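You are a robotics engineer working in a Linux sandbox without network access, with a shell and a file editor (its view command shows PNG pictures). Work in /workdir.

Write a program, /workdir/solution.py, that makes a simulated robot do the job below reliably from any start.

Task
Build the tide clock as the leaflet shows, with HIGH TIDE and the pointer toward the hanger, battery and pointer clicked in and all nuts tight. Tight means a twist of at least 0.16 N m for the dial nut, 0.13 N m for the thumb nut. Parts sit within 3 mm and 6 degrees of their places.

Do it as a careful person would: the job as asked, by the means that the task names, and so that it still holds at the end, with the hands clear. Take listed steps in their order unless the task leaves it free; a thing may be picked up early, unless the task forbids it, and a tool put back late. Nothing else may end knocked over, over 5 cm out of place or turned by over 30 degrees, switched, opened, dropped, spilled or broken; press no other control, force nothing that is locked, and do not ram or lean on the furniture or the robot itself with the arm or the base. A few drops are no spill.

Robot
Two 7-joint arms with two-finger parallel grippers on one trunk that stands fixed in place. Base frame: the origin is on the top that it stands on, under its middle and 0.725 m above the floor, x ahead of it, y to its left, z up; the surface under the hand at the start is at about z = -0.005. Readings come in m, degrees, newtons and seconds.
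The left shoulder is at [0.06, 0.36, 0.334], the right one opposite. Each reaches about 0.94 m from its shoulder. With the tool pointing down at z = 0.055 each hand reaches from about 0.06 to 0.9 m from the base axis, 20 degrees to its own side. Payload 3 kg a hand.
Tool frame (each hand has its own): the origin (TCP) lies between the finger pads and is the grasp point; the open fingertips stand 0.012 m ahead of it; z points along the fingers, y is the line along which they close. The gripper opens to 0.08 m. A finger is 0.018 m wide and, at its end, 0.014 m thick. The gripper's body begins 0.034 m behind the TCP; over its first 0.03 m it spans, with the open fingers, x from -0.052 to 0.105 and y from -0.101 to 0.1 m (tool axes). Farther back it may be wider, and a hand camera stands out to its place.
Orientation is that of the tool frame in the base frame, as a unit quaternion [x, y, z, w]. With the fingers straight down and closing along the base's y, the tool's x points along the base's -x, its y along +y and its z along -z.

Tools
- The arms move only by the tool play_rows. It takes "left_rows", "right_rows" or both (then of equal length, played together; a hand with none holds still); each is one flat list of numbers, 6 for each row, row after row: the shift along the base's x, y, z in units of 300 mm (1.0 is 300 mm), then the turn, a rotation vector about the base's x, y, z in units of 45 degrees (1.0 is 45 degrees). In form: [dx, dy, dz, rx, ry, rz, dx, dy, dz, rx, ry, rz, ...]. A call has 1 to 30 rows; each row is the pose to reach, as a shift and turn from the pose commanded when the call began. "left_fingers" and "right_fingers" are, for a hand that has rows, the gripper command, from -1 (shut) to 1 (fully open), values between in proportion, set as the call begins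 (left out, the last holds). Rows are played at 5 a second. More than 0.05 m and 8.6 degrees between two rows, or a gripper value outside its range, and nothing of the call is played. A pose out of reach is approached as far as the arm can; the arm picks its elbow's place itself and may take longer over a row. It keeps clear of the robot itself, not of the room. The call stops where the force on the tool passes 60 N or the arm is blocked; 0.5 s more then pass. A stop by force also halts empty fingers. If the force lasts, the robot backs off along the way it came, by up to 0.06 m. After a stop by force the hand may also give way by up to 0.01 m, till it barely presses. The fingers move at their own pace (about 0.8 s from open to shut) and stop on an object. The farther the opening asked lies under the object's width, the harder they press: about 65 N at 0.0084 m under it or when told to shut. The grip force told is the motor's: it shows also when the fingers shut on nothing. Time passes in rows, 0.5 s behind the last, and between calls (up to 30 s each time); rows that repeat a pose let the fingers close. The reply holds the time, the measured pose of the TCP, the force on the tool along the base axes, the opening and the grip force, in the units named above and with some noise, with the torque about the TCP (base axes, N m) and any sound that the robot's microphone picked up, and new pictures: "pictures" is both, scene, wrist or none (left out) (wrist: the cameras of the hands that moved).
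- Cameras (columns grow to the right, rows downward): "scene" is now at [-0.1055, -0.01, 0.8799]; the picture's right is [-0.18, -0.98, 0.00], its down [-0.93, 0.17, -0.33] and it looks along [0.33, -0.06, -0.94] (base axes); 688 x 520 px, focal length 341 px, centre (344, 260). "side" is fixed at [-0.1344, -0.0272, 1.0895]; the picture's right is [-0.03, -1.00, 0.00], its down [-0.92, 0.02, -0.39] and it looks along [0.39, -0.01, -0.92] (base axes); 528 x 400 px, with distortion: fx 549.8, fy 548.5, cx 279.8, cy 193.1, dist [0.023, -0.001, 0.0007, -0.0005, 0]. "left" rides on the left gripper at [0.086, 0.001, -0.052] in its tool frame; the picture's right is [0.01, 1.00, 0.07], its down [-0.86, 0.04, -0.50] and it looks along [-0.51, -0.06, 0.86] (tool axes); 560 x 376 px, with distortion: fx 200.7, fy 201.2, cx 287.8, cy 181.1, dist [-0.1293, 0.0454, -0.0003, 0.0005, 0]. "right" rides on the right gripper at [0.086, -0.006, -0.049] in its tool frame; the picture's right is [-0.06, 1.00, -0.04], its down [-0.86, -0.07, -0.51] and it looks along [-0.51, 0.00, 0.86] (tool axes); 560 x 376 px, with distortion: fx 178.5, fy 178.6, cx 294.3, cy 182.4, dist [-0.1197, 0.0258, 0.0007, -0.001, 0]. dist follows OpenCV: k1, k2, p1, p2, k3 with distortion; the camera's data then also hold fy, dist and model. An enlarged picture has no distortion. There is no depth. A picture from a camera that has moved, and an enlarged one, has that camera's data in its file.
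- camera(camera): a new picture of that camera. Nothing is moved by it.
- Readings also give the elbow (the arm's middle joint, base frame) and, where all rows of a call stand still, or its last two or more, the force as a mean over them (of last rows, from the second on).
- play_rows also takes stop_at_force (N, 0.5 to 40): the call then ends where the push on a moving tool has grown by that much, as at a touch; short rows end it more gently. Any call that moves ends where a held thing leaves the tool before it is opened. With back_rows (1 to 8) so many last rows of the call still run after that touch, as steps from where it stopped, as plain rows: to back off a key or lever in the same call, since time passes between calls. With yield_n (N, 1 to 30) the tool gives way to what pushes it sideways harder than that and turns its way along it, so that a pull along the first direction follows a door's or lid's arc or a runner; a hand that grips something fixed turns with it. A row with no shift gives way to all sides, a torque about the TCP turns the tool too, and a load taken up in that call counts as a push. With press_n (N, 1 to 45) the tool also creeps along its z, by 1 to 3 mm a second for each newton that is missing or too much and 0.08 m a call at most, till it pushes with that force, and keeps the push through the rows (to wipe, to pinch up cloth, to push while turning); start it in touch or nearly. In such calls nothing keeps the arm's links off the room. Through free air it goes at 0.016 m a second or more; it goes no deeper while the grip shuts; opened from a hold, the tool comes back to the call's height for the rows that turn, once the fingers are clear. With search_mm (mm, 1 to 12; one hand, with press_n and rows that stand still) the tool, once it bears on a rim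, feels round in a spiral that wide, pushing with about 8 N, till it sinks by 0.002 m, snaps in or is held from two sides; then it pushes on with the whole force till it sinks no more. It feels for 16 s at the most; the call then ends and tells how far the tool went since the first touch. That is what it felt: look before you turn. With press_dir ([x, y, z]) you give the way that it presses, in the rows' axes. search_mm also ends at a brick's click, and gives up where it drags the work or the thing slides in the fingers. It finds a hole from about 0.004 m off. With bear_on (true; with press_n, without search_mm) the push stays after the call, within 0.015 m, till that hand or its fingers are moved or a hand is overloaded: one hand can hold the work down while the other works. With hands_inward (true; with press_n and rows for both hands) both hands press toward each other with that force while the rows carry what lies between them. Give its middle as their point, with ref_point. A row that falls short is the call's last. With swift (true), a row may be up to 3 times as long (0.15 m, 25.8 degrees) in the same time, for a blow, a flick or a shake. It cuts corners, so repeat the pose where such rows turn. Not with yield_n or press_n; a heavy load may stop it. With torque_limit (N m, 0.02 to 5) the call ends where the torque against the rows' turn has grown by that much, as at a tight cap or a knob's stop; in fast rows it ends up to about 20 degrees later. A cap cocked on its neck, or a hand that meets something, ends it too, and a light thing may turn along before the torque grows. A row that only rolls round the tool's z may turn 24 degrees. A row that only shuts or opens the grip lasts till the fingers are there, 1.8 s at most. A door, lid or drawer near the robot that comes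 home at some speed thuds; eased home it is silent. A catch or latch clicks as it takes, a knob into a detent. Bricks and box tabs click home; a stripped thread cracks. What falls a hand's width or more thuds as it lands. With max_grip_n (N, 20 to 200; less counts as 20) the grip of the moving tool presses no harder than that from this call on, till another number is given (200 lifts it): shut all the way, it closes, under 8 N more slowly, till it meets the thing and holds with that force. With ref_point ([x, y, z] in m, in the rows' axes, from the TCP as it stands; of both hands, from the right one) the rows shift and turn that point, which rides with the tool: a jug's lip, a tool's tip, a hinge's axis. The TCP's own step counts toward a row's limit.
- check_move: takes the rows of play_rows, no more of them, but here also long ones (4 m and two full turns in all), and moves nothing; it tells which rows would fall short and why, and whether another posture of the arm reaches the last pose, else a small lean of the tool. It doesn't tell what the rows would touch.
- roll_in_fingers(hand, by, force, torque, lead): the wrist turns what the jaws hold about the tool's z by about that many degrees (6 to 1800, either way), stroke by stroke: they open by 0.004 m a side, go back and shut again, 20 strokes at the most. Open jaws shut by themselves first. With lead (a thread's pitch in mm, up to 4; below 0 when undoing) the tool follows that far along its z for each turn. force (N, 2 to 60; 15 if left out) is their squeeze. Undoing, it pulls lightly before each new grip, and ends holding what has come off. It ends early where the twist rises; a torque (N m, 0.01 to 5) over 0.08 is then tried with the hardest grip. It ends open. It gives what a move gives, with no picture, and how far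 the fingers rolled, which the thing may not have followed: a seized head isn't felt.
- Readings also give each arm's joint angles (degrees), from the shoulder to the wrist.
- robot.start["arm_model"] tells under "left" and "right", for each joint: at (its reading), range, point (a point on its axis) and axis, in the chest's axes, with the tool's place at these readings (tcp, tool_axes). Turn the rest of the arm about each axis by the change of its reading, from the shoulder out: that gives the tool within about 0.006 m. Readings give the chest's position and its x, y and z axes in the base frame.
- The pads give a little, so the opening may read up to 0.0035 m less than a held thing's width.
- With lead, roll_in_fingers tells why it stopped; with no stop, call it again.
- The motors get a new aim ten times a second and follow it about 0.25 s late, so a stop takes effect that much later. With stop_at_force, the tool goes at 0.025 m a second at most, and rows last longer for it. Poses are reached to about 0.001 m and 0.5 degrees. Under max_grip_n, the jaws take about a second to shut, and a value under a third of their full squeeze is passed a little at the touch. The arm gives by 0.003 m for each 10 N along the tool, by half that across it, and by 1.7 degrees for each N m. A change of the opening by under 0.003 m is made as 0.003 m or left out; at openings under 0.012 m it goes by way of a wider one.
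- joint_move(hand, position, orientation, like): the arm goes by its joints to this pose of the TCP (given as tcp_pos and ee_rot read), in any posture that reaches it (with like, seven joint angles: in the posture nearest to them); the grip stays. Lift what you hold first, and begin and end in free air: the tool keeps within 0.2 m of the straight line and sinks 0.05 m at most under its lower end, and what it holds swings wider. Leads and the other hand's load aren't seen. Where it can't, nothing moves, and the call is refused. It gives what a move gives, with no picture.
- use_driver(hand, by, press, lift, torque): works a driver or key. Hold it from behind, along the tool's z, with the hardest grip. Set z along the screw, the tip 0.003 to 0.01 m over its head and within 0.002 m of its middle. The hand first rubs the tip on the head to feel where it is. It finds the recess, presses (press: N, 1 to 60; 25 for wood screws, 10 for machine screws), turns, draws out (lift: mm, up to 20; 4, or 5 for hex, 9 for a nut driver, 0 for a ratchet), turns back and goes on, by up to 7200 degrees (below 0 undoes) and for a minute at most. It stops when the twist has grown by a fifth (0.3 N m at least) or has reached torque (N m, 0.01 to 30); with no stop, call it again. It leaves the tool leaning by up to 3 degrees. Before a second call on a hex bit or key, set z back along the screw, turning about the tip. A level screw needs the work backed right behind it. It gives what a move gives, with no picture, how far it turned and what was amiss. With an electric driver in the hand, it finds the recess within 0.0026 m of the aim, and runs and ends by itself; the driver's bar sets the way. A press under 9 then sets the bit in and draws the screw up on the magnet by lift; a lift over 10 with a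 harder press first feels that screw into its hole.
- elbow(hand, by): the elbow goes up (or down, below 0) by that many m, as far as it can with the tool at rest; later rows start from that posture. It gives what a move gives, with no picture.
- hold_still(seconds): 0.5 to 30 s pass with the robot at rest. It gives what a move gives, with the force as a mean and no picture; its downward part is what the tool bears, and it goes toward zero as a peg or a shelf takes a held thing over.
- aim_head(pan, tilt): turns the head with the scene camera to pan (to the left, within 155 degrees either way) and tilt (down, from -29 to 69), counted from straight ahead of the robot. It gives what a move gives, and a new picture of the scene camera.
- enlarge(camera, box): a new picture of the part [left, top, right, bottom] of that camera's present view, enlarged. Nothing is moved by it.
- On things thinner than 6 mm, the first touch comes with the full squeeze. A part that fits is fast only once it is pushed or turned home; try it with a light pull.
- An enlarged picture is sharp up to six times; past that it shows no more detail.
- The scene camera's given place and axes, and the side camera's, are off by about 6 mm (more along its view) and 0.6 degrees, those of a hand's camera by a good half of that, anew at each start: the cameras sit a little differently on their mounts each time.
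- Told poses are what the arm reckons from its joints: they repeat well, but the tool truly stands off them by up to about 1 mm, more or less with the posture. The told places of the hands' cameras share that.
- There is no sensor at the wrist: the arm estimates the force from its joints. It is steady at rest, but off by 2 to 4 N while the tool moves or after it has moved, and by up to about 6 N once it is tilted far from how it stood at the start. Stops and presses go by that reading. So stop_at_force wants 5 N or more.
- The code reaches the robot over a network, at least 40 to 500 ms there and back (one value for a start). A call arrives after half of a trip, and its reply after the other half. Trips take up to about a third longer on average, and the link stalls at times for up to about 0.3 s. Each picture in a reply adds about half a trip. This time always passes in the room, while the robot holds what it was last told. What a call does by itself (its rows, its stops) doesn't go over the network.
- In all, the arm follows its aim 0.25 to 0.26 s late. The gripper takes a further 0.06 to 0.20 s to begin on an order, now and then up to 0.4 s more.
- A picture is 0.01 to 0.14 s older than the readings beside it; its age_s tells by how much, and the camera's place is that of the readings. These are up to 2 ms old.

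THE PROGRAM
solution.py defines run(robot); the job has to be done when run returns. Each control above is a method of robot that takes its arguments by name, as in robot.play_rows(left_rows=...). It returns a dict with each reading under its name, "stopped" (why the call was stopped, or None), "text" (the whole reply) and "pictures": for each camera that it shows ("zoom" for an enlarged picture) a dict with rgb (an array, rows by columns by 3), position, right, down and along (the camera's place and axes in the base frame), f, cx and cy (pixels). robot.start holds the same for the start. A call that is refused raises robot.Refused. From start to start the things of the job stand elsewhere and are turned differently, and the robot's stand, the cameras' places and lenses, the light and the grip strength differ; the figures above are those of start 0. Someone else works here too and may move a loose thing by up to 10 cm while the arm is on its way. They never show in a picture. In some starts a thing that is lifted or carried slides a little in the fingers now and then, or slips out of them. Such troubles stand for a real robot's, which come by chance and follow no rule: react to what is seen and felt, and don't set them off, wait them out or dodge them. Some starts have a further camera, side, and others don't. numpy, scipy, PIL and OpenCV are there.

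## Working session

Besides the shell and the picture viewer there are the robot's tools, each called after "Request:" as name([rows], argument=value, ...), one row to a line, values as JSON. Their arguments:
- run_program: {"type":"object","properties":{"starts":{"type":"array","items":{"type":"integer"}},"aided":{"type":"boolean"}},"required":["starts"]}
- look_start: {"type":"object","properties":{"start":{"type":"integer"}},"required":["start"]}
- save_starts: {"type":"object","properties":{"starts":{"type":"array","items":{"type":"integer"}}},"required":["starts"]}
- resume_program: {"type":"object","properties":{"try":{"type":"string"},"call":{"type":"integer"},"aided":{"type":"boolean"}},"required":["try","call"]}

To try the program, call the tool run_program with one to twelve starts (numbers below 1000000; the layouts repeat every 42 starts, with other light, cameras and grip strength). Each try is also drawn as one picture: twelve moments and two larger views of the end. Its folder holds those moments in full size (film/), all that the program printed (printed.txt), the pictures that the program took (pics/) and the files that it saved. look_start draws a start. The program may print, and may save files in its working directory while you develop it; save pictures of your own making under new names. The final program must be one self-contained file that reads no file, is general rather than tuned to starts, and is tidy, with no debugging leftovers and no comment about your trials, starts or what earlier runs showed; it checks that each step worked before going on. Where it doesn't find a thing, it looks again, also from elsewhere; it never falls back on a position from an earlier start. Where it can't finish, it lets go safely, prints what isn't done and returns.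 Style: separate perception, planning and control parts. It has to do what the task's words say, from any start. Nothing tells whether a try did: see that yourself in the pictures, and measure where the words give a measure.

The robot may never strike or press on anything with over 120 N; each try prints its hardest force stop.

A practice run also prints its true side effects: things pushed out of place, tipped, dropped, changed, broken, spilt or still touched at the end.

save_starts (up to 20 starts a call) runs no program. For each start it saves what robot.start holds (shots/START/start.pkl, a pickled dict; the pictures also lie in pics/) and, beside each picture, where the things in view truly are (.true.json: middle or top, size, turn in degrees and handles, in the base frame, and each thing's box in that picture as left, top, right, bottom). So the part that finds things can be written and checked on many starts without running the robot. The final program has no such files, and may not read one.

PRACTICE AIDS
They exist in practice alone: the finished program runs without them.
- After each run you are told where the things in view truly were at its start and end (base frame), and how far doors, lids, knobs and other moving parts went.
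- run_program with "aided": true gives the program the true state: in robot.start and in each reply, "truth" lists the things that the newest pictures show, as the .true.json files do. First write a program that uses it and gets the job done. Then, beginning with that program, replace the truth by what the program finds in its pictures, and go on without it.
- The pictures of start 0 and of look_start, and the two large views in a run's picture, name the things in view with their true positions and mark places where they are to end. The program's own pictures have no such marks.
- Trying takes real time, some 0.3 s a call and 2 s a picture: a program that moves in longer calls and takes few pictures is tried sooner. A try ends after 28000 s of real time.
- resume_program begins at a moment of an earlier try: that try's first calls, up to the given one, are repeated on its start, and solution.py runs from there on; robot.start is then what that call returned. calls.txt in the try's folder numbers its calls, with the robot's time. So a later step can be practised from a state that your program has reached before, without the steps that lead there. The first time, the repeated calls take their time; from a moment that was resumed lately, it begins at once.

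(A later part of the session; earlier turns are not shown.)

```bash
cd /workdir; cat src/k_arm.py src/n_screw.py; cat dev/hooks.py dev/x_log.py dev/x_fetch.py dev/x_once.py build.py lg
```

```text
# ======================================================================================
# Control: arms and cameras
# ======================================================================================

GIVE = vec(0.15, 0.15, 0.3) * MM  # how far an arm with its tool pointing down yields for each newton
TOUCH_FORCE, GUARD_FORCE = 6.0, 10.0
ROLL_STEP = 23.5


class Setback(Exception):
    """A step did not work out and may be tried again."""


class Camera:
    """A camera on a carrier. error is how it truly sits on its mount, tone how the table looks to it."""

    def __init__(self, robot, name, picture, carrier):
        self.robot, self.name = robot, name
        self.mount = carrier.inverse() @ camera_pose(picture)
        self.frame = vec(*picture["rgb"].shape[1::-1])
        self.focal, self.centre = picture["f"], vec(picture["cx"], picture["cy"])
        self.bend = picture.get("dist", (0, 0))[:2]
        self.half_angle = math.degrees(math.atan2(min(self.centre[1], self.frame[1] - self.centre[1]), self.focal))
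        self.error = np.zeros(6)
        self.tone = None

    def box(self, carrier, points, margin):
        """The part of the picture that holds some points and a margin round them."""
        local = (carrier @ self.mount).local(points)
        depth = np.maximum(local[:, 2:], 0.03)
        flat = local[:, :2] / depth
        square = np.minimum((flat ** 2).sum(axis=1, keepdims=True), 2.5)
        pixels = flat * (1 + self.bend[0] * square + self.bend[1] * square ** 2) * self.focal + self.centre
        low = np.clip((pixels - margin * self.focal / depth).min(axis=0), 0, self.frame)
        high = np.clip((pixels + margin * self.focal / depth).max(axis=0), 0, self.frame)
        sides = self.frame * max(*((high - low) / self.frame), 1 / 6)
        corner = np.clip((low + high - sides) / 2, 0, self.frame - sides)
        return *corner, *(corner + sides)

    def look(self, carrier, points=None, margin=0.0, screens=()):
        box = (0, 0, *self.frame) if points is None else self.box(carrier, points, margin)
        reply = self.robot.enlarge(camera=self.name, box=[int(value) for value in box])
        return View(reply["pictures"]["zoom"], self.error, screens)


def encode(start, poses):
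    """Poses as the robot's rows, counted from a commanded pose; turns run on past half a circle."""
    rows, last = [], np.zeros(3)
    for pose in poses:
        rotvec = turn_between(start.R, pose.R)
        other = rotvec - 360 * unit(rotvec)
        last = other if np.linalg.norm(other - last) < np.linalg.norm(rotvec - last) else rotvec
        rows += [*((pose.p - start.p) / 0.3), *(last / 45)]
    return [float(value) for value in rows]


class Arm:
    """One arm with its gripper and camera. aim is the pose last commanded, pose the one last measured.

    load is the thing in the fingers, with its body placed in the tool frame.
    """

    def __init__(self, robot, hand, room):
        self.robot, self.hand, self.room = robot, hand, room
        self.heard_click = False
        self.read(robot.start)
        self.aim = self.pose
        self.camera = Camera(robot, hand, robot.start["pictures"][hand], self.pose)
        self.load = None
        self.parked = False
        self.calibrated = False

    def read(self, reply):
        self.pose = Pose(vec(*reply[self.hand + "_tcp_pos"]), Rotation.from_quat(reply[self.hand + "_ee_rot"]).as_matrix())
        self.elbow = vec(*reply[self.hand + "_elbow"])
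        self.force = vec(*reply[self.hand + "_ft_force"])
        self.twist = reply[self.hand + "_ft_torque"][2]
        self.opening = reply[self.hand + "_grip_width"]
        self.heard_click |= any(line.startswith("heard") and ("snap" in line or "click" in line)
                                for line in reply["text"].splitlines())

    @property
    def bulk(self):
        return Bulk(self.opening, self.load and self.load.body)

    @property
    def fingers(self):
        return Body(draw_fingers(round(self.opening / MM)), self.pose)

    @property
    def carried(self):
        return self.load.body.at(self.pose @ self.load.body.pose)

    def look(self, points=None, margin=0.0):
        return self.camera.look(self.pose, points, margin, [self.fingers, self.carried] if self.load else [self.fingers])

    def reaches(self, poses):
        """Whether the robot says that it can follow these rows from where it stands."""
        lowest = int(np.argmin([pose.p[2] for pose in poses]))
        picks = sorted({lowest, *np.linspace(len(poses) - 1, 0, 29).round().astype(int)})
        try:
            reply = self.robot.check_move(**{self.hand + "_rows": encode(self.aim, [poses[k] for k in picks])})
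        except self.robot.Refused:
            return False
        return "fall short" not in reply["text"]

    def play(self, poses, opening=None, **options):
        """Plays one call of rows and tells why it stopped early, if it did."""
        options[self.hand + "_rows"] = encode(self.aim, poses)
        if opening is not None:
            options[self.hand + "_fingers"] = float(np.clip(opening / 0.04 - 1, -1, 1))
        reply = self.robot.play_rows(**options)
        self.read(reply)
        self.parked = False
        stopped = reply["stopped"]
        if stopped and "row's line" in stopped:
            way = unit(poses[-1].p - self.aim.p)
            self.aim = Pose(self.aim.p + way * (way @ (self.pose.p - self.aim.p)), poses[-1].R)
        elif stopped or "out of reach" in reply["text"]:
            self.aim = self.pose
        else:
            self.aim = poses[-1]
        return stopped

    def set_fingers(self, opening):
        self.play([self.aim], opening)

    def raise_elbow(self):
        """Brings back an elbow that has drifted aside, and tells how far it then is from the walls."""
        posture = Posture(self.hand, self.aim)
        aside = abs((self.elbow - posture.shoulder) @ heading(posture.swing + 90))
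        if aside > (0.04 if self.room.walls.distance(self.elbow[None], 1.0)[0] < 0.3 else 0.12):
            self.read(self.robot.elbow(hand=self.hand, by=0.3))
        return self.room.walls.distance(self.elbow[None], 1.0)[0]

    def follow(self, poses, opening=None, **options):
        """Moves through free air."""
        stopped = self.play(poses, opening, **options)
        if stopped or np.linalg.norm(self.pose.p - poses[-1].p) > 0.006:
            raise Setback(f"the {self.hand} hand did not get through: {stopped or 'out of reach'}")

    def go(self, goal, opening=None):
        """Moves in a straight line; unless that is upward, slowly and ready to stop at a touch."""
        guard = {} if goal.p[2] > self.aim.p[2] + 0.002 else {"stop_at_force": GUARD_FORCE}
        self.follow(straight(self.aim, goal, 0.025), opening, **guard)

    def way(self, goal, bulk, then=()):
        """Rows that lead to a pose clear of the room, if the robot can follow them and some more."""
        routes = itertools.islice(self.room.routes(self.hand, self.aim, goal, bulk), 6)
        return next((rows for rows in routes if self.reaches([*rows, *then])), None)

    def travel(self, goal, opening=None):
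        """Goes to a pose by a clear way, in short legs while the elbow is near a wall; tells if there was a way."""
        slack, bulk = self.raise_elbow(), replace(self.bulk, opening=max(self.opening, opening or 0))
        rows = self.way(goal, bulk)
        if not rows:
            return False
        above = goal.at_height(self.room.travel_height(goal, bulk))
        descends = goal.p[2] < above.p[2] - 0.004
        if descends:
            rows = [row for row in rows if flat_distance(row.p, goal.p) > 1e-5 or row.p[2] > above.p[2] - 1e-5] + [above]
        while rows:
            count = int(np.clip((slack - 0.12) / 0.015, 5, 24))
            self.follow(rows[:count], opening)
            rows = rows[count:]
            slack = self.raise_elbow() if rows else slack
        if descends:
            self.go(goal)
        return True

    def rise(self, extra=0.0):
        height = self.room.travel_height(self.aim, self.bulk) + extra
        if height > self.aim.p[2]:
            self.go(self.aim.at_height(height))

    def park(self):
        """Takes the arm out of the way of the other one and of the head's view, with its elbow straight up."""
        if self.parked:
            return
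        if not any(self.travel(place) for place in self.room.parking_places(self.hand)):
            raise Setback(f"the {self.hand} arm finds no way to its parking place")
        swing = Posture(self.hand, self.aim).swing * -np.sign(SHOULDERS[self.hand][1])
        self.read(self.robot.joint_move(hand=self.hand, position=self.aim.p.tolist(),
                                        orientation=Rotation.from_matrix(self.aim.R).as_quat().tolist(),
                                        like=[float(swing), -35, 0, 121, 0, 94, 0]))
        self.parked = True

    def bear_down(self, force):
        """Aims so far under the tool that the arm's give presses with a force; tells whether something bears it."""
        depth = force * GIVE[2]
        self.play(straight(self.aim, self.aim.at_height(self.pose.p[2] - depth), 2 * MM))
        return self.pose.p[2] - self.aim.p[2] > 0.55 * depth

    def push(self, force, unloaded):
        """Shifts the aim until the tool pushes with a force, counted from the reading that it gave unloaded."""
        start = self.pose.p
        for _ in range(3):
            missing = force - (unloaded - self.force)
            missing[np.abs(missing) < 3] = 0
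            if not missing.any() or np.linalg.norm(self.pose.p - start) > 1.5 * MM:
                return
            self.play(straight(self.aim, self.aim.shifted(np.clip(missing, -25, 25) * GIVE), 2 * MM))

    def ease_off(self):
        """Takes the push off the tool, so that it does not spring forward when it lets go."""
        if np.linalg.norm(self.aim.p - self.pose.p) > 5 * MM:
            self.play([Pose(self.pose.p, self.aim.R)])
        self.play([Pose(self.pose.p, self.aim.R)])

    def feel_down(self, z, step=1.5 * MM):
        """Lowers the tool gently toward a height, and tells whether it came to bear on something."""
        while self.aim.p[2] > z + 0.1 * MM:
            stopped = self.play(straight(self.aim, self.aim.at_height(z), step)[:30], stop_at_force=TOUCH_FORCE)
            if stopped and "force" not in stopped:
                raise Setback(f"the {self.hand} hand was stopped on its way down: {stopped}")
            if (stopped or self.pose.p[2] > self.aim.p[2] + 0.8 * MM) and self.bear_down(TOUCH_FORCE):
                return True
        return False

    def roll(self, angle, opening=None, end=None):
        """Rolls the upright tool, anticlockwise from above; it may open first, and go on to a point afterwards."""
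        count = max(math.ceil(abs(angle) / ROLL_STEP), 1)
        rows = [self.aim.nudged(vec(0, 0, 0, 0, 0, angle * (k + 1) / count)) for k in range(count)]
        stopped = self.play([self.aim, self.aim, *rows, Pose(end, rows[-1].R)] if opening else rows, opening)
        if stopped:
            raise Setback(f"the {self.hand} hand was stopped while turning: {stopped}")


# ======================================================================================
# Control: screwing down a nut
# ======================================================================================

THREAD_PITCH, THREAD_LENGTH = 1.0 * MM, 12 * MM
LAST_GAP = 0.6 * MM  # from this height above its seat a nut is turned in small steps
TIGHTENING_STEP, SMALL_STEP, LARGE_STEP, TIGHTENING_TURN = 10.0, 15.0, 150.0, 55.0
HOLDING_FORCES = {DIAL_NUT: (6.0, 12.0, 20.0), THUMB_NUT: (6.0, 20.0, 34.0, 44.0)}
MOST_TWIST = 0.45


class Screwing:
    """Screws down a nut that sits on its thread.

    Only the table's friction holds the clock. So it starts to turn along when the nut comes down on its seat,
    and from then on the hand presses it onto the table to get the nut tight.
    """

    def __init__(self, lookout, arm, seat, move):
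        self.lookout, self.room, self.arm, self.seat, self.move = lookout, lookout.room, arm, seat, move
        self.wide = move.width + SLACK_TO_TAKE
        self.advance, self.first_gaps, self.idle_twists = 0.0, [self.room.gap(seat)], []
        self.span, self.opening, self.unloaded, self.gripped_at = 0.0, arm.opening, arm.force, arm.pose.p

    @property
    def point(self):
        """Where the tool holds the nut, by what was last seen of it."""
        return tool_pose(self.room.seated(self.seat), self.move.grip).p - UP * min(self.room.gap(self.seat), 0)

    def approach(self):
        arm, point = self.arm, self.point
        start = Pose(point, pointing_down(stroke_range(self.room, arm.hand, point, self.wide)[1]))
        if not arm.travel(start.raised(0.025), self.wide) or arm.feel_down(point[2] + 1 * MM):
            raise Setback(f"the {arm.hand} hand cannot get round the {self.seat.name}")

    def regrip(self):
        """Opens round the nut, rolls back by whole facets and shuts on it again."""
        arm = self.arm
        arm.ease_off()
        point = self.point if flat_distance(self.point, arm.pose.p) > 2.5 * MM else arm.pose.at_height(self.point[2]).p
        low, high = stroke_range(self.room, arm.hand, point, self.wide)
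        yaw = Posture(arm.hand, arm.aim).yaw
        back = max((high - yaw + 1) // 45 * 45, 0)
        arm.roll(back, self.wide, point)
        arm.set_fingers(0.0)
        self.span, self.opening, self.unloaded, self.gripped_at = yaw + back - low, arm.opening, arm.force, arm.pose.p
        if not self.move.fills(arm.opening) or self.span < SMALL_STEP:
            raise Setback(f"the {arm.hand} hand cannot turn the {self.seat.name}")

    def turn(self, angle):
        """Turns the hand clockwise; tells how far the clock went round with it, and whether the fingers slipped."""
        arm = self.arm
        arm.roll(-angle)
        along = self.lookout.watch_turning(arm, self.seat, angle)
        self.span -= angle
        self.advance += (angle - along) / 360 * THREAD_PITCH * self.room.size
        self.room.set_gap(self.seat, np.median(self.first_gaps) - self.advance)
        slipped = abs(arm.opening - self.opening) > 0.5 * MM
        if slipped:
            self.opening = arm.opening
        return along if along > 4.5 else 0.0, slipped

    def run_down(self):
        """Turns the nut, in smaller steps as it nears its seat; tells whether it came to hold against the hand."""
        while self.advance < THREAD_LENGTH:
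            if self.span < SMALL_STEP:
                self.regrip()
                self.first_gaps.append(self.lookout.gauge_nut(self.arm, self.seat) + self.advance)
                self.arm.bear_down(HOLDING_FORCES[self.seat.kind][0])
            turns_left = (self.room.gap(self.seat) - LAST_GAP) / THREAD_PITCH
            resisted = any(self.turn(min(self.span, np.clip(0.4 * 360 * turns_left, SMALL_STEP, LARGE_STEP))))
            self.idle_twists.append(self.arm.twist)
            if resisted:
                return True
        return False

    def tighten(self):
        """Turns the nut on, pressing harder each time the clock turns along; tells whether it held against the hand."""
        arm, forces = self.arm, list(HOLDING_FORCES[self.seat.kind])
        turned, resisted = 0.0, False
        while forces and turned < TIGHTENING_TURN:
            if self.span < TIGHTENING_STEP or np.linalg.norm(arm.pose.p - self.gripped_at) > 1.3 * MM:
                self.regrip()
            inward = (self.room.clock.body.pose.p - arm.pose.p) * (1, 1, 0) / (STUD_X * MM)
            arm.push(forces[0] * (0.2 * inward - UP), self.unloaded)
            along, slipped = self.turn(TIGHTENING_STEP)
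            if arm.twist - np.median(self.idle_twists) > MOST_TWIST and resisted:
                break
            turned += TIGHTENING_STEP - along
            resisted = resisted or slipped or along > 0
            if along:
                forces.pop(0)
        return resisted

    def run(self):
        """Tells whether the nut came tight."""
        if np.linalg.norm(self.arm.pose.p - self.point) > 0.008:
            self.approach()
        while self.run_down():
            if self.tighten():
                return True
        return False


import sys,time,pickle,traceback,os,numpy as np,cv2
SKIP=('left_','right_','chest','head','clock','left joints','right joints')
def go(G,robot,main,stop_on_setback=False):
    log=open('log.txt','w',buffering=1); t0=time.time(); N=[0]; TR={}; depth=[0]; clock=[0]; out=sys.stdout
    def L(*a): print('%3d %4.0f'%(N[0],clock[0]),*a,file=log)
    G['L']=L; G['TR']=TR; G['N']=N
    def P(*a): L('PRINT',*a); print('[%d]'%N[0],*a,file=out)
    G['print']=P
    f3=lambda v,k=1000:'['+' '.join('%.1f'%(x*k) for x in v)+']'
    class Proxy:
        start=robot.start; Refused=robot.Refused
        def __reduce__(s): return (int,())
        def __getattr__(s,name):
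            def call(**kw):
                N[0]+=1
                try: o=getattr(robot,name)(**kw)
                except robot.Refused as e: L('  . REFUSED',name,e); raise
                clock[0]=o.get('clock',clock[0])
                if o.get('truth') is not None: TR[N[0]]=o['truth']
                h=kw.get('hand') or next((h for h in('left','right') if h+'_rows' in kw),None)
                ex=' | '.join(l for l in o['text'].split('\n') if not l.startswith(SKIP)).replace("the force on the tool changed by as much as was asked; the commanded pose now lies on the row's line, as far along as the tool got",'FORCE')
                if name=='check_move': L('  . check',h,'ok' if 'every row' in ex else ex[:260])
                elif h: L('  .',name[:5],h[0],len(kw.get(h+'_rows',()))//6,f3(o[h+'_tcp_pos']),'F',f3(o[h+'_ft_force'],1),'Tz',o[h+'_ft_torque'][2],'w%.1f'%(o[h+'_grip_width']*1e3),'q',np.round(o[h+'_joint angles']).astype(int).tolist(),ex[:200])
                else: L('  .',name,kw.get('camera',''))
                return o
            return call
    fits=[]; _fit=G['fit']
    def fit(body,views,free,screens=(),**k):
        F=_fit(body,views,free,screens,**k); fits.append((F,views,list(screens),body)); return F
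    G['fit']=fit; _best=G['best_fit']
    def best_fit(*a,**k):
        i=len(fits); F=_best(*a,**k); fits[i:]=[x for x in fits[i:] if x[0] is F]; return F
    G['best_fit']=best_fit
    _look=G['Camera'].look
    def look(s,*a,**k): v=_look(s,*a,**k); v.n=N[0]; return v
    G['Camera'].look=look
    OFF={'case':('wooden clock case',-21),'movement':('clock movement',4),'dial':('tide dial',0),'ring':('porthole ring',0),'battery':('clock battery',0),'dial nut':('dial nut',0),'pointer':('clock pointer',-17),'thumb nut':('thumb nut',0)}
    def kindname(b): return next((k.name for k in G['KINDS'] if k.shape is b.shape),'leaflet' if b.shape is G['LEAFLET'] else 'case')
    def err(b,n=None):
        name=kindname(b)
        if name not in OFF or not TR: return ''
        T=[t for k in ([n] if n in TR else sorted(TR)[-5:]) for t in TR[k] if t['name']==OFF[name][0]]
        if not T: return 'no-truth'
        d=lambda t:b.pose.p-np.array([*(np.array(t['centre'])+G['heading'](t['yaw']+90)*OFF[name][1]*b.size*.001)[:2],t['centre'][2]-.007*b.size if name=='battery' else t['foot_top_z'][0]])
        t=min(T,key=lambda t:np.linalg.norm(d(t))); sym=0 if 'nut' in name else 180 if name=='ring' else 360
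        return 'ERR'+f3(d(t))+(' y%.1f'%G['wrap'](b.pose.yaw-t['yaw'],sym) if sym else '')+(' truetilt%d'%t['tilt'] if t['tilt'] else '')
    G['err']=err
    def show(b): return '%s %s yaw%.1f'%(kindname(b),f3(b.pose.p),b.pose.yaw)+(' tilt%.1f'%b.pose.tilt if b.pose.tilt>0.01 else '')
    def save(tag,F):
        os.makedirs('ov',exist_ok=True); ims={}
        for f,views,screens,_ in F:
            for v in views:
                im=ims.setdefault(getattr(v,'n',0),cv2.resize(v.rgb,None,fx=1.5,fy=1.5,interpolation=cv2.INTER_CUBIC))
                t=G['Trace'](f.body,v,screens)
                if len(t.index):
                    for p,q in zip(t.pixels,t.nearest_edges(.0003)[1]):
                        c=((p+0.5)*1.5-0.5)*16; cv2.circle(im,(int(c[0]),int(c[1])),18,(0,255,0) if q>0.4 else (255,0,255),-1,cv2.LINE_AA,4)
        for n,im in ims.items(): cv2.imwrite('ov_%03d_%s.jpg'%(n,tag),im[...,::-1],[1,88])
    def hook(owner,name,mode):
        f=owner[name] if isinstance(owner,dict) else getattr(owner,name)
        def w(*a,**k):
            i=len(fits)
            if mode=='step': L('>>',name,*[getattr(x,'name',None) or getattr(getattr(x,'kind',None),'name','') for x in a[1:]],getattr(getattr(a[0],'seat',0),'name',''),'real%.0f'%(time.time()-t0))
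            if name=='fit_part':
                B=a[0]; G['BUILDER']=B
                class Pk(pickle.Pickler):
                    def persistent_id(s,o): return ids.get(id(o))
                ids={id(o):k for k,o in consts().items()}; Pk(open('state_%d.pkl'%N[0],'wb')).dump((B,a[1]))
            r=None
            try: r=f(*a,**k); return r
            finally:
                F=fits[i:]
                if name=='inspect': F=[x for x in F if kindname(x[0].body)!='case']
                if mode=='fits':
                    for x,v,_,b0 in F: L(' ',name,show(x.body),'d',f3(x.body.pose.p-b0.pose.p),'sc%.2f n%d'%(x.score(),len(x.trust)),err(x.body,v[-1].n))
                    save(name,F)
                if name=='find_again':
                    th=a[2]; L(' ',name,r,show(th.body),'sc%.2f'%th.score,err(th.body,a[3].n)); save(name,[x for x in F if x[0].body is th.body] or F[-1:])
                if name=='gather':
                    for th in a[0].room.things: L('  seen',show(th.body),'sc%.2f'%th.score,err(th.body))
                if name=='calibrate':
                    L('  calib',a[1].hand,f3(a[1].camera.error[:3]),np.round(a[1].camera.error[3:],2),'size%.4f level%.1f'%(a[0].room.size,a[0].room.level*1e3),['%.2f'%x[0].score() for x in F[-8:]],err(a[0].room.clock.body)); save(name,[x for x in F if len(x[1])>2][-1:])
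                if name=='choose' and r: m=r[0]; L('  move',m.hand,'clock' if m.into_clock else 'table',np.round(m.grip.spot,1),m.grip.yaw,'pitch',m.grip.pitch,'cost%.2f'%m.cost)
                if name in('gauge_nut','watch_turning','tighten','push_home'): L('  =',name,r if r is None or isinstance(r,(bool,np.bool_)) else '%.2f'%(r*(1e3 if name=='gauge_nut' else 1)))
                if name=='run_down': L('  = run_stroke',r,'gap %.2f'%(a[0].room.gap(a[0].seat)*1e3))
                if name=='lower_into' and a[1].load: L('  landed at %.2f'%a[0].room.clock.body.to_drawing(a[1].carried.pose.p)[2],'off',f3(a[1].carried.pose.p-a[0].room.seated(a[2]).pose.p))
                if name=='fit_part': del fits[:]
        if isinstance(owner,dict): owner[name]=w
        else: setattr(owner,name,w)
    proxy=Proxy()
    def consts():
        C={'robot':proxy}
        for k,o in G.items():
            if isinstance(o,type) and o.__module__==G['Pose'].__module__: C[k]=o
        for k in (G['CASE'],*G['KINDS']): C['kind '+k.name]=k; C['shape '+k.name]=k.shape
        for s in G['SEATS']: C['seat '+s.name]=s
        return C
    def restore(path):
        C=consts()
        class U(pickle.Unpickler):
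            def persistent_load(s,k): return C[k]
        N[0]=int(path.split('_')[-1][:-4]); return U(open(path,'rb')).load()
    G['restore']=restore
    for n in('track_clock','line_up','inspect','watch_turning','gauge_nut'): hook(G['Lookout'],n,'fits')
    hook(G,'triangulate','fits')
    for n in('find_again','gather'): hook(G['Lookout'],n,'')
    for n in('survey','search_table','calibrate','study'): hook(G['Lookout'],n,'step')
    for n in('fit_part','choose','take','set_down','bring_over','lower_into','press_in','push_home','straighten','free_hands'):
        if hasattr(G['Builder'],n): hook(G['Builder'],n,'step')
    for n in('run','run_down','tighten'): hook(G['Screwing'],n,'step')
    try: main(proxy)
    except Exception: P(traceback.format_exc()[-900:])
    L('END real%.0f'%(time.time()-t0)); pickle.dump(TR,open('truth.pkl','wb'))
_run=run
def run(robot):
    import sys; sys.path.insert(0,'/workdir/dev')
    import hooks
    hooks.go(globals(),robot,_run)
TRIES_PER_STEP=2
def _main(robot):
    B=Builder(robot); room=B.room
    if not B.attempt(B.begin): return
    def fetch(seat):
        for _ in range(3):
            thing=B.lookout.find(seat.kind)
            m=next(B.candidates(thing,seat),None)
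            if m and m.into_clock: room.loose.remove(thing); gone.append(thing); return
            B.move,view=B.choose(thing,seat); arm=B.arms[B.move.hand]
            if B.move.into_clock: continue
            B.take(arm,B.move.thing,view); B.set_down(arm,[B.move.goal]); print('fetched',B.move.thing.kind.name,B.move.grip.pitch)
            B.lookout.study(arm,room.loose[-1],arm.aim)
    gone=[]; Room.things=property(lambda s:[*filter(None,[s.clock]),*s.loose,*[t for t in gone if t.kind is THUMB_NUT or 1]])
    _g=Lookout.gather
    def gather(s,pictures):
        for c in pictures:
            for t in gone: c.hide(t.body)
        _g(s,pictures)
    Lookout.gather=gather
    def seated(s,seat): return Body(seat.kind.shape,Pose.upright(s.clock.body.to_room(seat.place),s.clock.body.pose.yaw),s.size)
    Room.seated=seated
    Lookout.missing=lambda s,kind:(2 if kind is THUMB_NUT else 1)-sum(t.kind is kind for t in room.loose+gone)
    for seat in SEATS:
        if not B.attempt(lambda:fetch(seat)):
            print('FAILED',seat.name)
            if seat.kind is DIAL_NUT:
                arm=B.lookout.use('right'); disc=Body(SEARCH_DISC,Pose(vec(.14,-.44,room.level)),.5)
                for slant,a in ((0,0),(35,60),(35,-60),(35,150)):
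                    L(B.lookout.hover_over(arm,disc,arm.aim.nudged(vec(0,0,0,0,0,a)),None,None,slant)); arm.look(disc.edges,0.005)
        B.tried.clear()
def run(robot):
    import sys; sys.path.insert(0,'/workdir/dev')
    import hooks
    hooks.go(globals(),robot,_main)
TRIES_PER_STEP=4
import glob,sys
s=''.join(open(f).read() for f in sorted(glob.glob('/workdir/src/*.py')))
for f in sys.argv[1:]: s+=open(f).read()
open('/workdir/solution.py','w').write(s.rstrip()+'\n'); compile(s,'solution.py','exec')
#!/bin/bash
f=$(ls -d /workdir/runs/$1*/ | head -1)log.txt
awk -v a=${2:-0} -v b=${3:-99999} '$1>=a && $1<=b' $f | if [ -z "$4" ]; then grep -v '   \. \|inspect case'; else sed 's/ q \[[^]]*\]//'; fi | cut -c1-${W:-170}
```

```bash
cd /workdir; ls runs | tail -30; ls runs/035_start0 | head -30; ls runs/035_start0/pics | tail -20; cat dev/lib.py dev/t7.py dev/sh.py dev/ed.py; W=150 ./lg 035_start0 | tail -30
```

```text
029_start2
030_start11
030_start12
030_start2
030_start3
030_start4
030_start5
030_start8
030_start9
031_start11
031_start12
031_start2
031_start3
031_start4
031_start5
031_start8
031_start9
032_start10
033_start10
034_start10
035_start0
035_start10
035_start13
035_start21
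035_start22
035_start26
035_start28
035_start32
035_start39
035_start40
calls.txt
film
film.png
log.txt
ov
ov_020_calibrate.jpg
ov_020_find_again.jpg
ov_023_calibrate.jpg
ov_023_find_again.jpg
ov_026_calibrate.jpg
ov_026_find_again.jpg
ov_029_calibrate.jpg
ov_029_find_again.jpg
ov_036_calibrate.jpg
ov_056_calibrate.jpg
ov_056_find_again.jpg
ov_059_calibrate.jpg
ov_059_find_again.jpg
ov_062_calibrate.jpg
ov_062_find_again.jpg
ov_065_calibrate.jpg
ov_065_find_again.jpg
ov_072_calibrate.jpg
ov_163_find_again.jpg
ov_163_triangulate.jpg
ov_194_triangulate.jpg
ov_210_find_again.jpg
ov_220_find_again.jpg
ov_220_triangulate.jpg
ov_225_triangulate.jpg
288_zoom.json
288_zoom.png
289_zoom.json
289_zoom.png
291_zoom.json
291_zoom.png
294_zoom.json
294_zoom.png
297_zoom.json
297_zoom.png
302_zoom.json
302_zoom.png
306_zoom.json
306_zoom.png
313_zoom.json
313_zoom.png
318_zoom.json
318_zoom.png
335_zoom.json
335_zoom.png
import glob,json,sys,os
_src=''.join(open(f).read() for f in sorted(glob.glob('/workdir/src/*.py')))
open('/tmp/_all.py','w').write(_src)
exec(compile(_src,'/tmp/_all.py','exec'))
from PIL import Image
np.set_printoptions(precision=4,suppress=True,linewidth=160)
def loadpic(f):
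    p=json.load(open(f.replace('.png','.json'))); p['rgb']=np.array(Image.open(f).convert('RGB')); return p
def LV(run,n,err=np.zeros(6)):
    return View(loadpic(glob.glob(f'/workdir/runs/{run:03d}_*/pics/{n:03d}_zoom.png')[0]),err)
def overlay(body,view,screens=(),k=2,reach=0.3,crop=True):
    im=cv2.resize(view.rgb,None,fx=k,fy=k,interpolation=cv2.INTER_CUBIC)
    P=[]
    for b in (body if isinstance(body,list) else [body]):
        t=Trace(b,view,screens)
        if not len(t.index): continue
        o,w=t.nearest_edges(reach*MM)
        for p,q in zip(t.pixels,w):
            c=((p+0.5)*k-0.5); P.append(c)
            cv2.circle(im,(int(c[0]*16),int(c[1]*16)),20,(0,255,0) if q>0.4 else (255,0,255),-1,cv2.LINE_AA,4)
    if crop and P:
        P=np.array(P);a=np.maximum(P.min(0)-30,0).astype(int);b=(P.max(0)+30).astype(int)
        im=im[a[1]:b[1],a[0]:b[0]]
    return im
def sheet(ims,out='/tmp/m1.png',cols=3,cell=(560,420),labels=None):
    rows=(len(ims)+cols-1)//cols
    M=np.zeros((rows*cell[1],cols*cell[0],3),np.uint8)
    for i,im in enumerate(ims):
        f=min(cell[0]/im.shape[1],cell[1]/im.shape[0]); im=cv2.resize(im,(int(im.shape[1]*f),int(im.shape[0]*f)),interpolation=cv2.INTER_AREA if f<1 else cv2.INTER_CUBIC)
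        if labels: cv2.putText(im,str(labels[i]),(3,14),0,0.5,(255,255,0),1,cv2.LINE_AA)
        y,x=(i//cols)*cell[1],(i%cols)*cell[0]; M[y:y+im.shape[0],x:x+im.shape[1]]=im
    Image.fromarray(M).save(out)
def refine_shape(make,params,sets,fixed=(),reach=(0.8,0.5,0.4,0.3,0.3),free=freedom(0.01,0.003,0,5),prior=1.0):
    """sets: list of [body, views, screens]; solves the drawing's dimensions together with the poses"""
    from scipy.optimize import least_squares
    names=[k for k in params if k not in fixed]; params=dict(params); p0=dict(params)
    act=np.flatnonzero(free)
    for r in reach:
        sh=make(**params); obs=[]
        for i,S in enumerate(sets):
            S[0]=Body(sh,S[0].pose,S[0].size)
            for v in S[1]:
                t=Trace(S[0],v,S[2] if len(S)>2 else ())
                if not len(t.index): continue
                o,w=t.nearest_edges(r*MM); obs.append((i,t,o,w))
        def unpack(x):
            P=dict(params); P.update({k:params[k]+x[j] for j,k in enumerate(names)})
            sh=make(**P); B=[]
            for i,S in enumerate(sets):
                st=np.zeros(7); st[act]=x[len(names)+i*len(act):][:len(act)]*free[act]*0.1
                B.append(Body(sh,S[0].pose,S[0].size).nudged(st))
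            return P,B
        def res(x):
            P,B=unpack(x); out=[np.array([(P[k]-p0[k])/prior for k in names]),x[len(names):]*0.1]
            for i,t,o,w in obs:
                b=B[i]; px=t.view.project(b.to_room(b.shape.outline(b.to_drawing(t.view.pose.p))[t.index]))
                out.append((((px-t.pixels)*t.across).sum(1)-o)*np.sqrt(w))
            return np.concatenate(out)
        sol=least_squares(res,np.zeros(len(names)+len(sets)*len(act)),loss='soft_l1',f_scale=0.5,max_nfev=8,diff_step=None)
        params,B=unpack(sol.x)
        for S,b in zip(sets,B): S[0]=b
    print({k:round(float(v),2) for k,v in params.items()},'trust %.2f'%np.concatenate([o[3] for o in obs]).mean(),'rms %.2f'%np.sqrt(np.mean(sol.fun**2)))
    return params
import pickle
NAMES={'wooden clock case':(CASE,-21),'clock movement':(MOVEMENT,4),'tide dial':(DIAL,0),'porthole ring':(RING,0),'clock battery':(BATTERY,0),'dial nut':(DIAL_NUT,0),'clock pointer':(POINTER,-17),'thumb nut':(THUMB_NUT,0)}
SC=np.load('/workdir/dev/scales.npy')
def truebody(t,s):
    k,o=NAMES[t['name']]; p=vec(*t['centre'])+heading(t['yaw']+90)*o*s*MM
    p[2]=t['centre'][2]-0.007*s if k is BATTERY else t['foot_top_z'][0]
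    return k,Body(k.shape,Pose.upright(p,t['yaw']),s)
def zooms(d): return [View(loadpic(f),np.zeros(6)) for f in sorted(glob.glob(d+'/pics/*zoom.png'))]
from lib import *
import time
for d in sorted(glob.glob('/workdir/runs/022_*')):
    if not os.path.exists(d+'/truth.pkl'): continue
    s=SC[int(d.split('start')[1])%42]; TT=pickle.load(open(d+'/truth.pkl','rb')); T=[truebody(t,s) for t in TT if 'leaf' not in t['name']]
    lf=[t for t in TT if 'leaf' in t['name']][0]
    v=View(loadpic(sorted(glob.glob(d+'/pics/*scene.png'))[-1]),np.zeros(6)); table=find_table(v,-0.005)
    allp=table.pose.apply(lattice(np.arange(-.42,.42,.003),np.arange(-.63,.63,.003),0))
    tone=main_tone(tones(v.sample(v.project(allp[::37]))))
    L=find_leaflet(Colours(v,tone,[TRUNK]),table); print(d,'leaflet',L.pose.p[:2]-lf['centre'][:2],'%.1f %.3f'%(L.pose.yaw-lf['yaw'],L.size-lf['size'][0]/.42))
    for i,v in enumerate(zooms(d)):
        t0=time.time(); P=allp[v.shows(v.project(allp))]
        c=Colours(v,main_tone(tones(v.sample(v.project(P[::11])))),[TRUNK,L]); out=[]
        for k in KINDS:
            S=spot(k,c,P,s); 
            for kk,b in T:
                if kk is k and v.shows(v.project(b.pose.p),10):
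                    m=[x for x in S if flat_distance(x.body.pose.p,b.pose.p)<0.03]
                    out.append('%s %s'%(k.name,'%.2f/%d'%(m[0].score,wrap(m[0].body.pose.yaw-b.pose.yaw,k.symmetry or 1)) if m else 'MISS')); S=[x for x in S if x not in m]
            out+=['?%s %.2f'%(k.name,x.score) for x in S[:1] if x.score>0.5]
        print(i,'%.1fs'%(time.time()-t0),'; '.join(sorted(out,key=lambda x:x[0]=='?')))
import sys; sys.path.insert(0,'/workdir/dev')
from st import *
def pic(r,n):
    f=glob.glob(f'/workdir/runs/{r}/ov_{n:03d}_*.jpg')
    return np.array(Image.open(f[0])) if f else loadpic(pics(r)[n][1])['rgb']
A=[a.split(':') for a in sys.argv[1:]]
sheet([pic(r,int(n)) for r,n in A],cols=3,cell=(480,330),labels=sys.argv[1:])
def sub(p,a,b):
    p='/workdir/src/'+p if '/' not in p else p
    s=open(p).read(); assert s.count(a)==1,(p,s.count(a),a); open(p,'w').write(s.replace(a,b))
def between(p,a,b,new):
    p='/workdir/src/'+p if '/' not in p else p
    s=open(p).read(); i=s.index(a); j=s.index(b,i+1) if b else len(s); open(p,'w').write(s[:i]+new+s[j:])
243  382 >> survey  real496
254  390   seen case [221.7 -26.5 -5.0] yaw-90.0 sc0.75 ERR[1.0 1.8 -0.0] y-1.0
254  390   seen ring [402.5 295.2 -5.0] yaw11.5 sc0.84 ERR[1.5 3.2 -0.0] y0.5
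254  390   seen pointer [150.3 -172.7 -5.0] yaw-150.4 sc0.89 ERR[-0.1 -1.4 -0.0] y0.6
254  390   seen thumb nut [65.2 -209.5 -5.0] yaw0.0 sc0.91 ERR[-0.8 -1.5 -0.0]
254  390   seen thumb nut [122.2 5.0 -5.0] yaw0.0 sc0.89 ERR[-0.8 1.0 -0.0]
254  390   seen case [488.3 197.9 -5.0] yaw109.9 sc0.55 ERR[267.7 226.3 -0.0] y-161.1
254  390   seen rest [225.7 278.6 -5.0] yaw84.6 sc0.76 
254  390   seen movement [358.8 76.8 -5.0] yaw41.6 sc0.46 ERR[-0.7 0.0 -0.0] y-0.4
254  390   seen battery [265.6 130.5 -5.0] yaw-162.2 sc0.89 ERR[1.6 1.5 0.4] y-0.2 truetilt11
254  390   seen dial [289.8 -375.3 -5.0] yaw95.5 sc0.84 ERR[0.8 -2.3 -0.0] y-0.5
254  390 >> choose dial nut dial nut  real520
254  390 PRINT Setback: no hand can get at the dial nut
254  390 PRINT FAILED dial nut
256  409 True
259  412 True
263  418 True
267  424 True
268  424 >> choose thumb nut first thumb nut  real542
269  424 >> study  thumb nut    real557
274  443   find_again True thumb nut [66.6 -207.4 -5.0] yaw0.0 sc0.77 ERR[0.6 0.6 -0.0]
275  443   move right table [0 0 6] 240 pitch 48 cost1.78
275  443 >> take  thumb nut   real578
279  456   triangulate thumb nut [66.7 -207.6 -3.6] yaw0.0 d [0.1 -0.1 1.4] sc0.60 n158 ERR[0.7 0.4 1.4]
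279  456   triangulate thumb nut [66.7 -207.6 -3.6] yaw0.0 d [0.0 -0.0 0.0] sc0.73 n82 ERR[0.7 0.4 1.4]
283  462 >> set_down    real587
291  480 PRINT fetched thumb nut 48
291  480 >> study  thumb nut   real605
295  486   find_again True thumb nut [183.5 119.1 -5.0] yaw0.0 sc0.79 ERR[0.5 0.1 -0.0]
295  486 END real611
```

```bash
cd /workdir; W=150 ./lg 035_start0 254 269 all | grep -v seen; python dev/sh.py 035_start0:251 035_start0:257 035_start0:260 035_start0:264 035_start0:268 035_start0:253; cat dev/st.py; W=150 ./lg 035_start39 | head -60
```

```text
254  390   . enlarge scene
254  390 >> choose dial nut dial nut  real520
254  390 PRINT Setback: no hand can get at the dial nut
254  390 PRINT FAILED dial nut
255  390   . check right ok
256  409   . play_ r 14 [210.7 -475.6 86.2] F [-3.3 -1.3 -0.6] Tz -0.16 w50.4 
256  409 True
257  409   . enlarge right
258  409   . check right ok
259  412   . play_ r 9 [218.9 -435.5 86.5] F [-3.7 -1.8 -1.5] Tz -0.33 w50.4 
259  412 True
260  412   . enlarge right
261  412   . check right ok
262  417   . play_ r 17 [186.1 -502.4 86.9] F [-1.9 -1.3 -1.1] Tz -0.26 w50.4 
263  418   . play_ r 1 [183.2 -506.3 86.2] F [-2.2 -0.3 -1.0] Tz -0.13 w50.4 
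263  418 True
264  418   . enlarge right
265  418   . check right ok
266  422   . play_ r 13 [212.6 -455.9 86.2] F [-3.1 0.2 -2.4] Tz -0.04 w50.4 
267  424   . play_ r 5 [219.3 -434.8 86.5] F [-1.6 -0.1 -3.7] Tz -0.12 w50.4 
267  424 True
268  424   . enlarge right
268  424 >> choose thumb nut first thumb nut  real542
269  424   . check right ok
269  424 >> study  thumb nut    real557
from lib import *
def consts():
    G=globals(); C={'robot':None}
    for k,o in G.items():
        if isinstance(o,type): C[k]=o
    for k in (CASE,*KINDS): C['kind '+k.name]=k; C['shape '+k.name]=k.shape
    for s in SEATS: C['seat '+s.name]=s
    return C
def restore(run,n):
    C=consts()
    class U(pickle.Unpickler):
        def persistent_load(s,k): return C[k]
    return U(open(f'/workdir/runs/{run}/state_{n}.pkl','rb')).load()
def pics(run):
    """my call number -> (camera, file)"""
    ns=[(int(l.split()[0]),l.split()[-1]) for l in open(f'/workdir/runs/{run}/log.txt') if '. enlarge' in l]
    fs=sorted(glob.glob(f'/workdir/runs/{run}/pics/*zoom.png'),key=lambda f:int(os.path.basename(f).split('_')[0]))
    assert len(ns)==len(fs),(len(ns),len(fs))
    return {n:(c,f) for (n,c),f in zip(ns,fs)}
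def getview(run,n,B):
    c,f=pics(run)[n]; cam=B.lookout.head if c=='scene' else B.arms[c].camera
    v=View(loadpic(f),cam.error); v.n=n
    v.tool=v.told@cam.mount.inverse(); v.screens=[]
    if c!='scene':
        w=[float(l.split(' w')[1].split()[0]) for l in open(f'/workdir/runs/{run}/log.txt') if ' Tz ' in l and int(l.split()[0])<n and l.split()[4]==c[0]][-1]
        v.screens=[Body(draw_fingers(round(w)),v.tool)]
    return v
def truths(run,n,s):
    T=pickle.load(open(f'/workdir/runs/{run}/truth.pkl','rb'))[n]
    return [truebody(t,s) for t in T if t['name'] in NAMES]
  2    2 >> survey  real2
 17   12   seen case [250.1 -63.6 -5.0] yaw-55.8 sc0.64 ERR[-1.9 -2.5 -1.0] y0.2
 17   12   seen ring [405.6 -270.7 -5.0] yaw83.1 sc0.88 ERR[-1.4 -1.7 -1.0] y0.1
 17   12   seen dial [361.7 210.2 -5.0] yaw173.8 sc0.92 ERR[-2.3 0.2 -1.0] y-0.2
 17   12   seen movement [103.3 183.0 -5.0] yaw-23.6 sc0.76 ERR[-3.3 -0.8 -1.0] y0.4
 17   12   seen pointer [195.7 127.9 -5.0] yaw7.0 sc0.85 ERR[-3.4 -0.7 -1.0] y-0.0
 17   12   seen thumb nut [213.1 -311.1 -5.0] yaw0.0 sc0.94 ERR[-1.9 -4.1 -1.0]
 17   12   seen thumb nut [287.3 -206.0 -5.0] yaw0.0 sc0.94 ERR[-2.7 -3.0 -1.0]
 17   12   seen dial nut [296.4 100.8 -5.0] yaw0.0 sc0.88 ERR[-2.6 -1.2 -1.0]
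 17   12   seen rest [199.2 242.6 -5.0] yaw95.4 sc0.80 
 17   12 >> choose movement movement  real91
 17   12 >> calibrate   real97
 17   12 >> study  case     real97
 20   42   find_again True case [259.6 -60.2 -5.0] yaw-55.8 sc0.84 ERR[7.5 0.9 -1.0] y0.2
 20   42 >> study  case     real122
 23   48   find_again True case [250.4 -55.2 -5.0] yaw-56.3 sc0.79 ERR[-1.6 5.9 -1.0] y-0.3
 23   48 >> study  case     real136
 26   53   find_again True case [245.3 -63.1 -5.0] yaw-56.2 sc0.83 ERR[-6.7 -2.0 -1.0] y-0.2
 26   53 >> study  case     real151
 29   58   find_again True case [247.6 -66.1 -5.0] yaw-56.2 sc0.82 ERR[-4.4 -5.0 -1.0] y-0.2
 36   73   calib right [-2.5 -2.6 -4.7] [ 0.39 -0.11  0.05] size1.0256 level-3.4 ['0.90', '0.90', '0.89', '0.90', '0.88', '0.90', '0.90', '0.88'] ERR[
 37   73 >> study  movement    real176
 41   78   find_again True movement [106.2 183.8 -3.4] yaw-24.0 sc0.67 ERR[-0.4 0.1 0.6] y0.0
 48   78   move right clock [ 0  0 28] 270 pitch 0.0 cost1.96
 48   78 >> search_table battery  real187
 52   88   seen case [252.5 -61.4 -3.4] yaw-56.2 sc0.82 ERR[0.3 -0.4 0.6] y-0.2
 52   88   seen ring [408.0 -268.5 -3.4] yaw83.1 sc0.88 ERR[1.0 0.5 0.6] y0.1
 52   88   seen dial [364.0 212.4 -3.4] yaw173.8 sc0.92 ERR[0.0 2.4 0.6] y-0.2
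 52   88   seen pointer [198.1 130.1 -3.4] yaw7.0 sc0.85 ERR[-1.0 1.4 0.6] y-0.0
 52   88   seen thumb nut [215.5 -308.9 -3.4] yaw0.0 sc0.94 ERR[0.5 -1.9 0.6]
 52   88   seen thumb nut [289.7 -203.8 -3.4] yaw0.0 sc0.94 ERR[-0.3 -0.8 0.6]
 52   88   seen dial nut [298.8 103.0 -3.4] yaw0.0 sc0.88 ERR[-0.2 1.0 0.6]
 52   88   seen rest [201.6 244.8 -3.4] yaw95.4 sc0.80 
 52   88   seen movement [106.2 183.8 -3.4] yaw-24.0 sc0.67 ERR[-0.4 0.1 0.6] y0.0
 55   90   seen case [252.5 -61.4 -3.4] yaw-56.2 sc0.82 ERR[0.3 -0.4 0.6] y-0.2
 55   90   seen ring [408.0 -268.5 -3.4] yaw83.1 sc0.88 ERR[1.0 0.5 0.6] y0.1
 55   90   seen dial [364.0 212.4 -3.4] yaw173.8 sc0.92 ERR[0.0 2.4 0.6] y-0.2
 55   90   seen pointer [198.1 130.1 -3.4] yaw7.0 sc0.85 ERR[-1.0 1.4 0.6] y-0.0
 55   90   seen thumb nut [215.5 -308.9 -3.4] yaw0.0 sc0.94 ERR[0.5 -1.9 0.6]
 55   90   seen thumb nut [289.7 -203.8 -3.4] yaw0.0 sc0.94 ERR[-0.3 -0.8 0.6]
 55   90   seen dial nut [298.8 103.0 -3.4] yaw0.0 sc0.88 ERR[-0.2 1.0 0.6]
 55   90   seen rest [201.6 244.8 -3.4] yaw95.4 sc0.80 
 55   90   seen movement [106.2 183.8 -3.4] yaw-24.0 sc0.67 ERR[-0.4 0.1 0.6] y0.0
 59   96   seen case [252.5 -61.4 -3.4] yaw-56.2 sc0.82 ERR[0.3 -0.4 0.6] y-0.2
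 59   96   seen ring [408.0 -268.5 -3.4] yaw83.1 sc0.88 ERR[1.0 0.5 0.6] y0.1
 59   96   seen dial [364.0 212.4 -3.4] yaw173.8 sc0.92 ERR[0.0 2.4 0.6] y-0.2
 59   96   seen pointer [198.1 130.1 -3.4] yaw7.0 sc0.85 ERR[-1.0 1.4 0.6] y-0.0
 59   96   seen thumb nut [215.5 -308.9 -3.4] yaw0.0 sc0.94 ERR[0.5 -1.9 0.6]
 59   96   seen thumb nut [289.7 -203.8 -3.4] yaw0.0 sc0.94 ERR[-0.3 -0.8 0.6]
 59   96   seen dial nut [298.8 103.0 -3.4] yaw0.0 sc0.88 ERR[-0.2 1.0 0.6]
 59   96   seen rest [201.6 244.8 -3.4] yaw95.4 sc0.80 
 59   96   seen movement [106.2 183.8 -3.4] yaw-24.0 sc0.67 ERR[-0.4 0.1 0.6] y0.0
 62  102 >> calibrate   real204
 62  102 >> study  case     real204
 65  106   find_again True case [257.8 -57.7 -3.4] yaw-56.0 sc0.87 ERR[5.6 3.3 0.6] y0.0
 65  106 >> study  case     real213
 68  112   find_again True case [255.1 -66.7 -3.4] yaw-56.1 sc0.87 ERR[2.9 -5.6 0.6] y-0.1
 68  112 >> study  case     real223
 71  118   find_again True case [247.3 -64.6 -3.4] yaw-56.2 sc0.89 ERR[-4.8 -3.5 0.6] y-0.2
 71  118 >> study  case     real230
```

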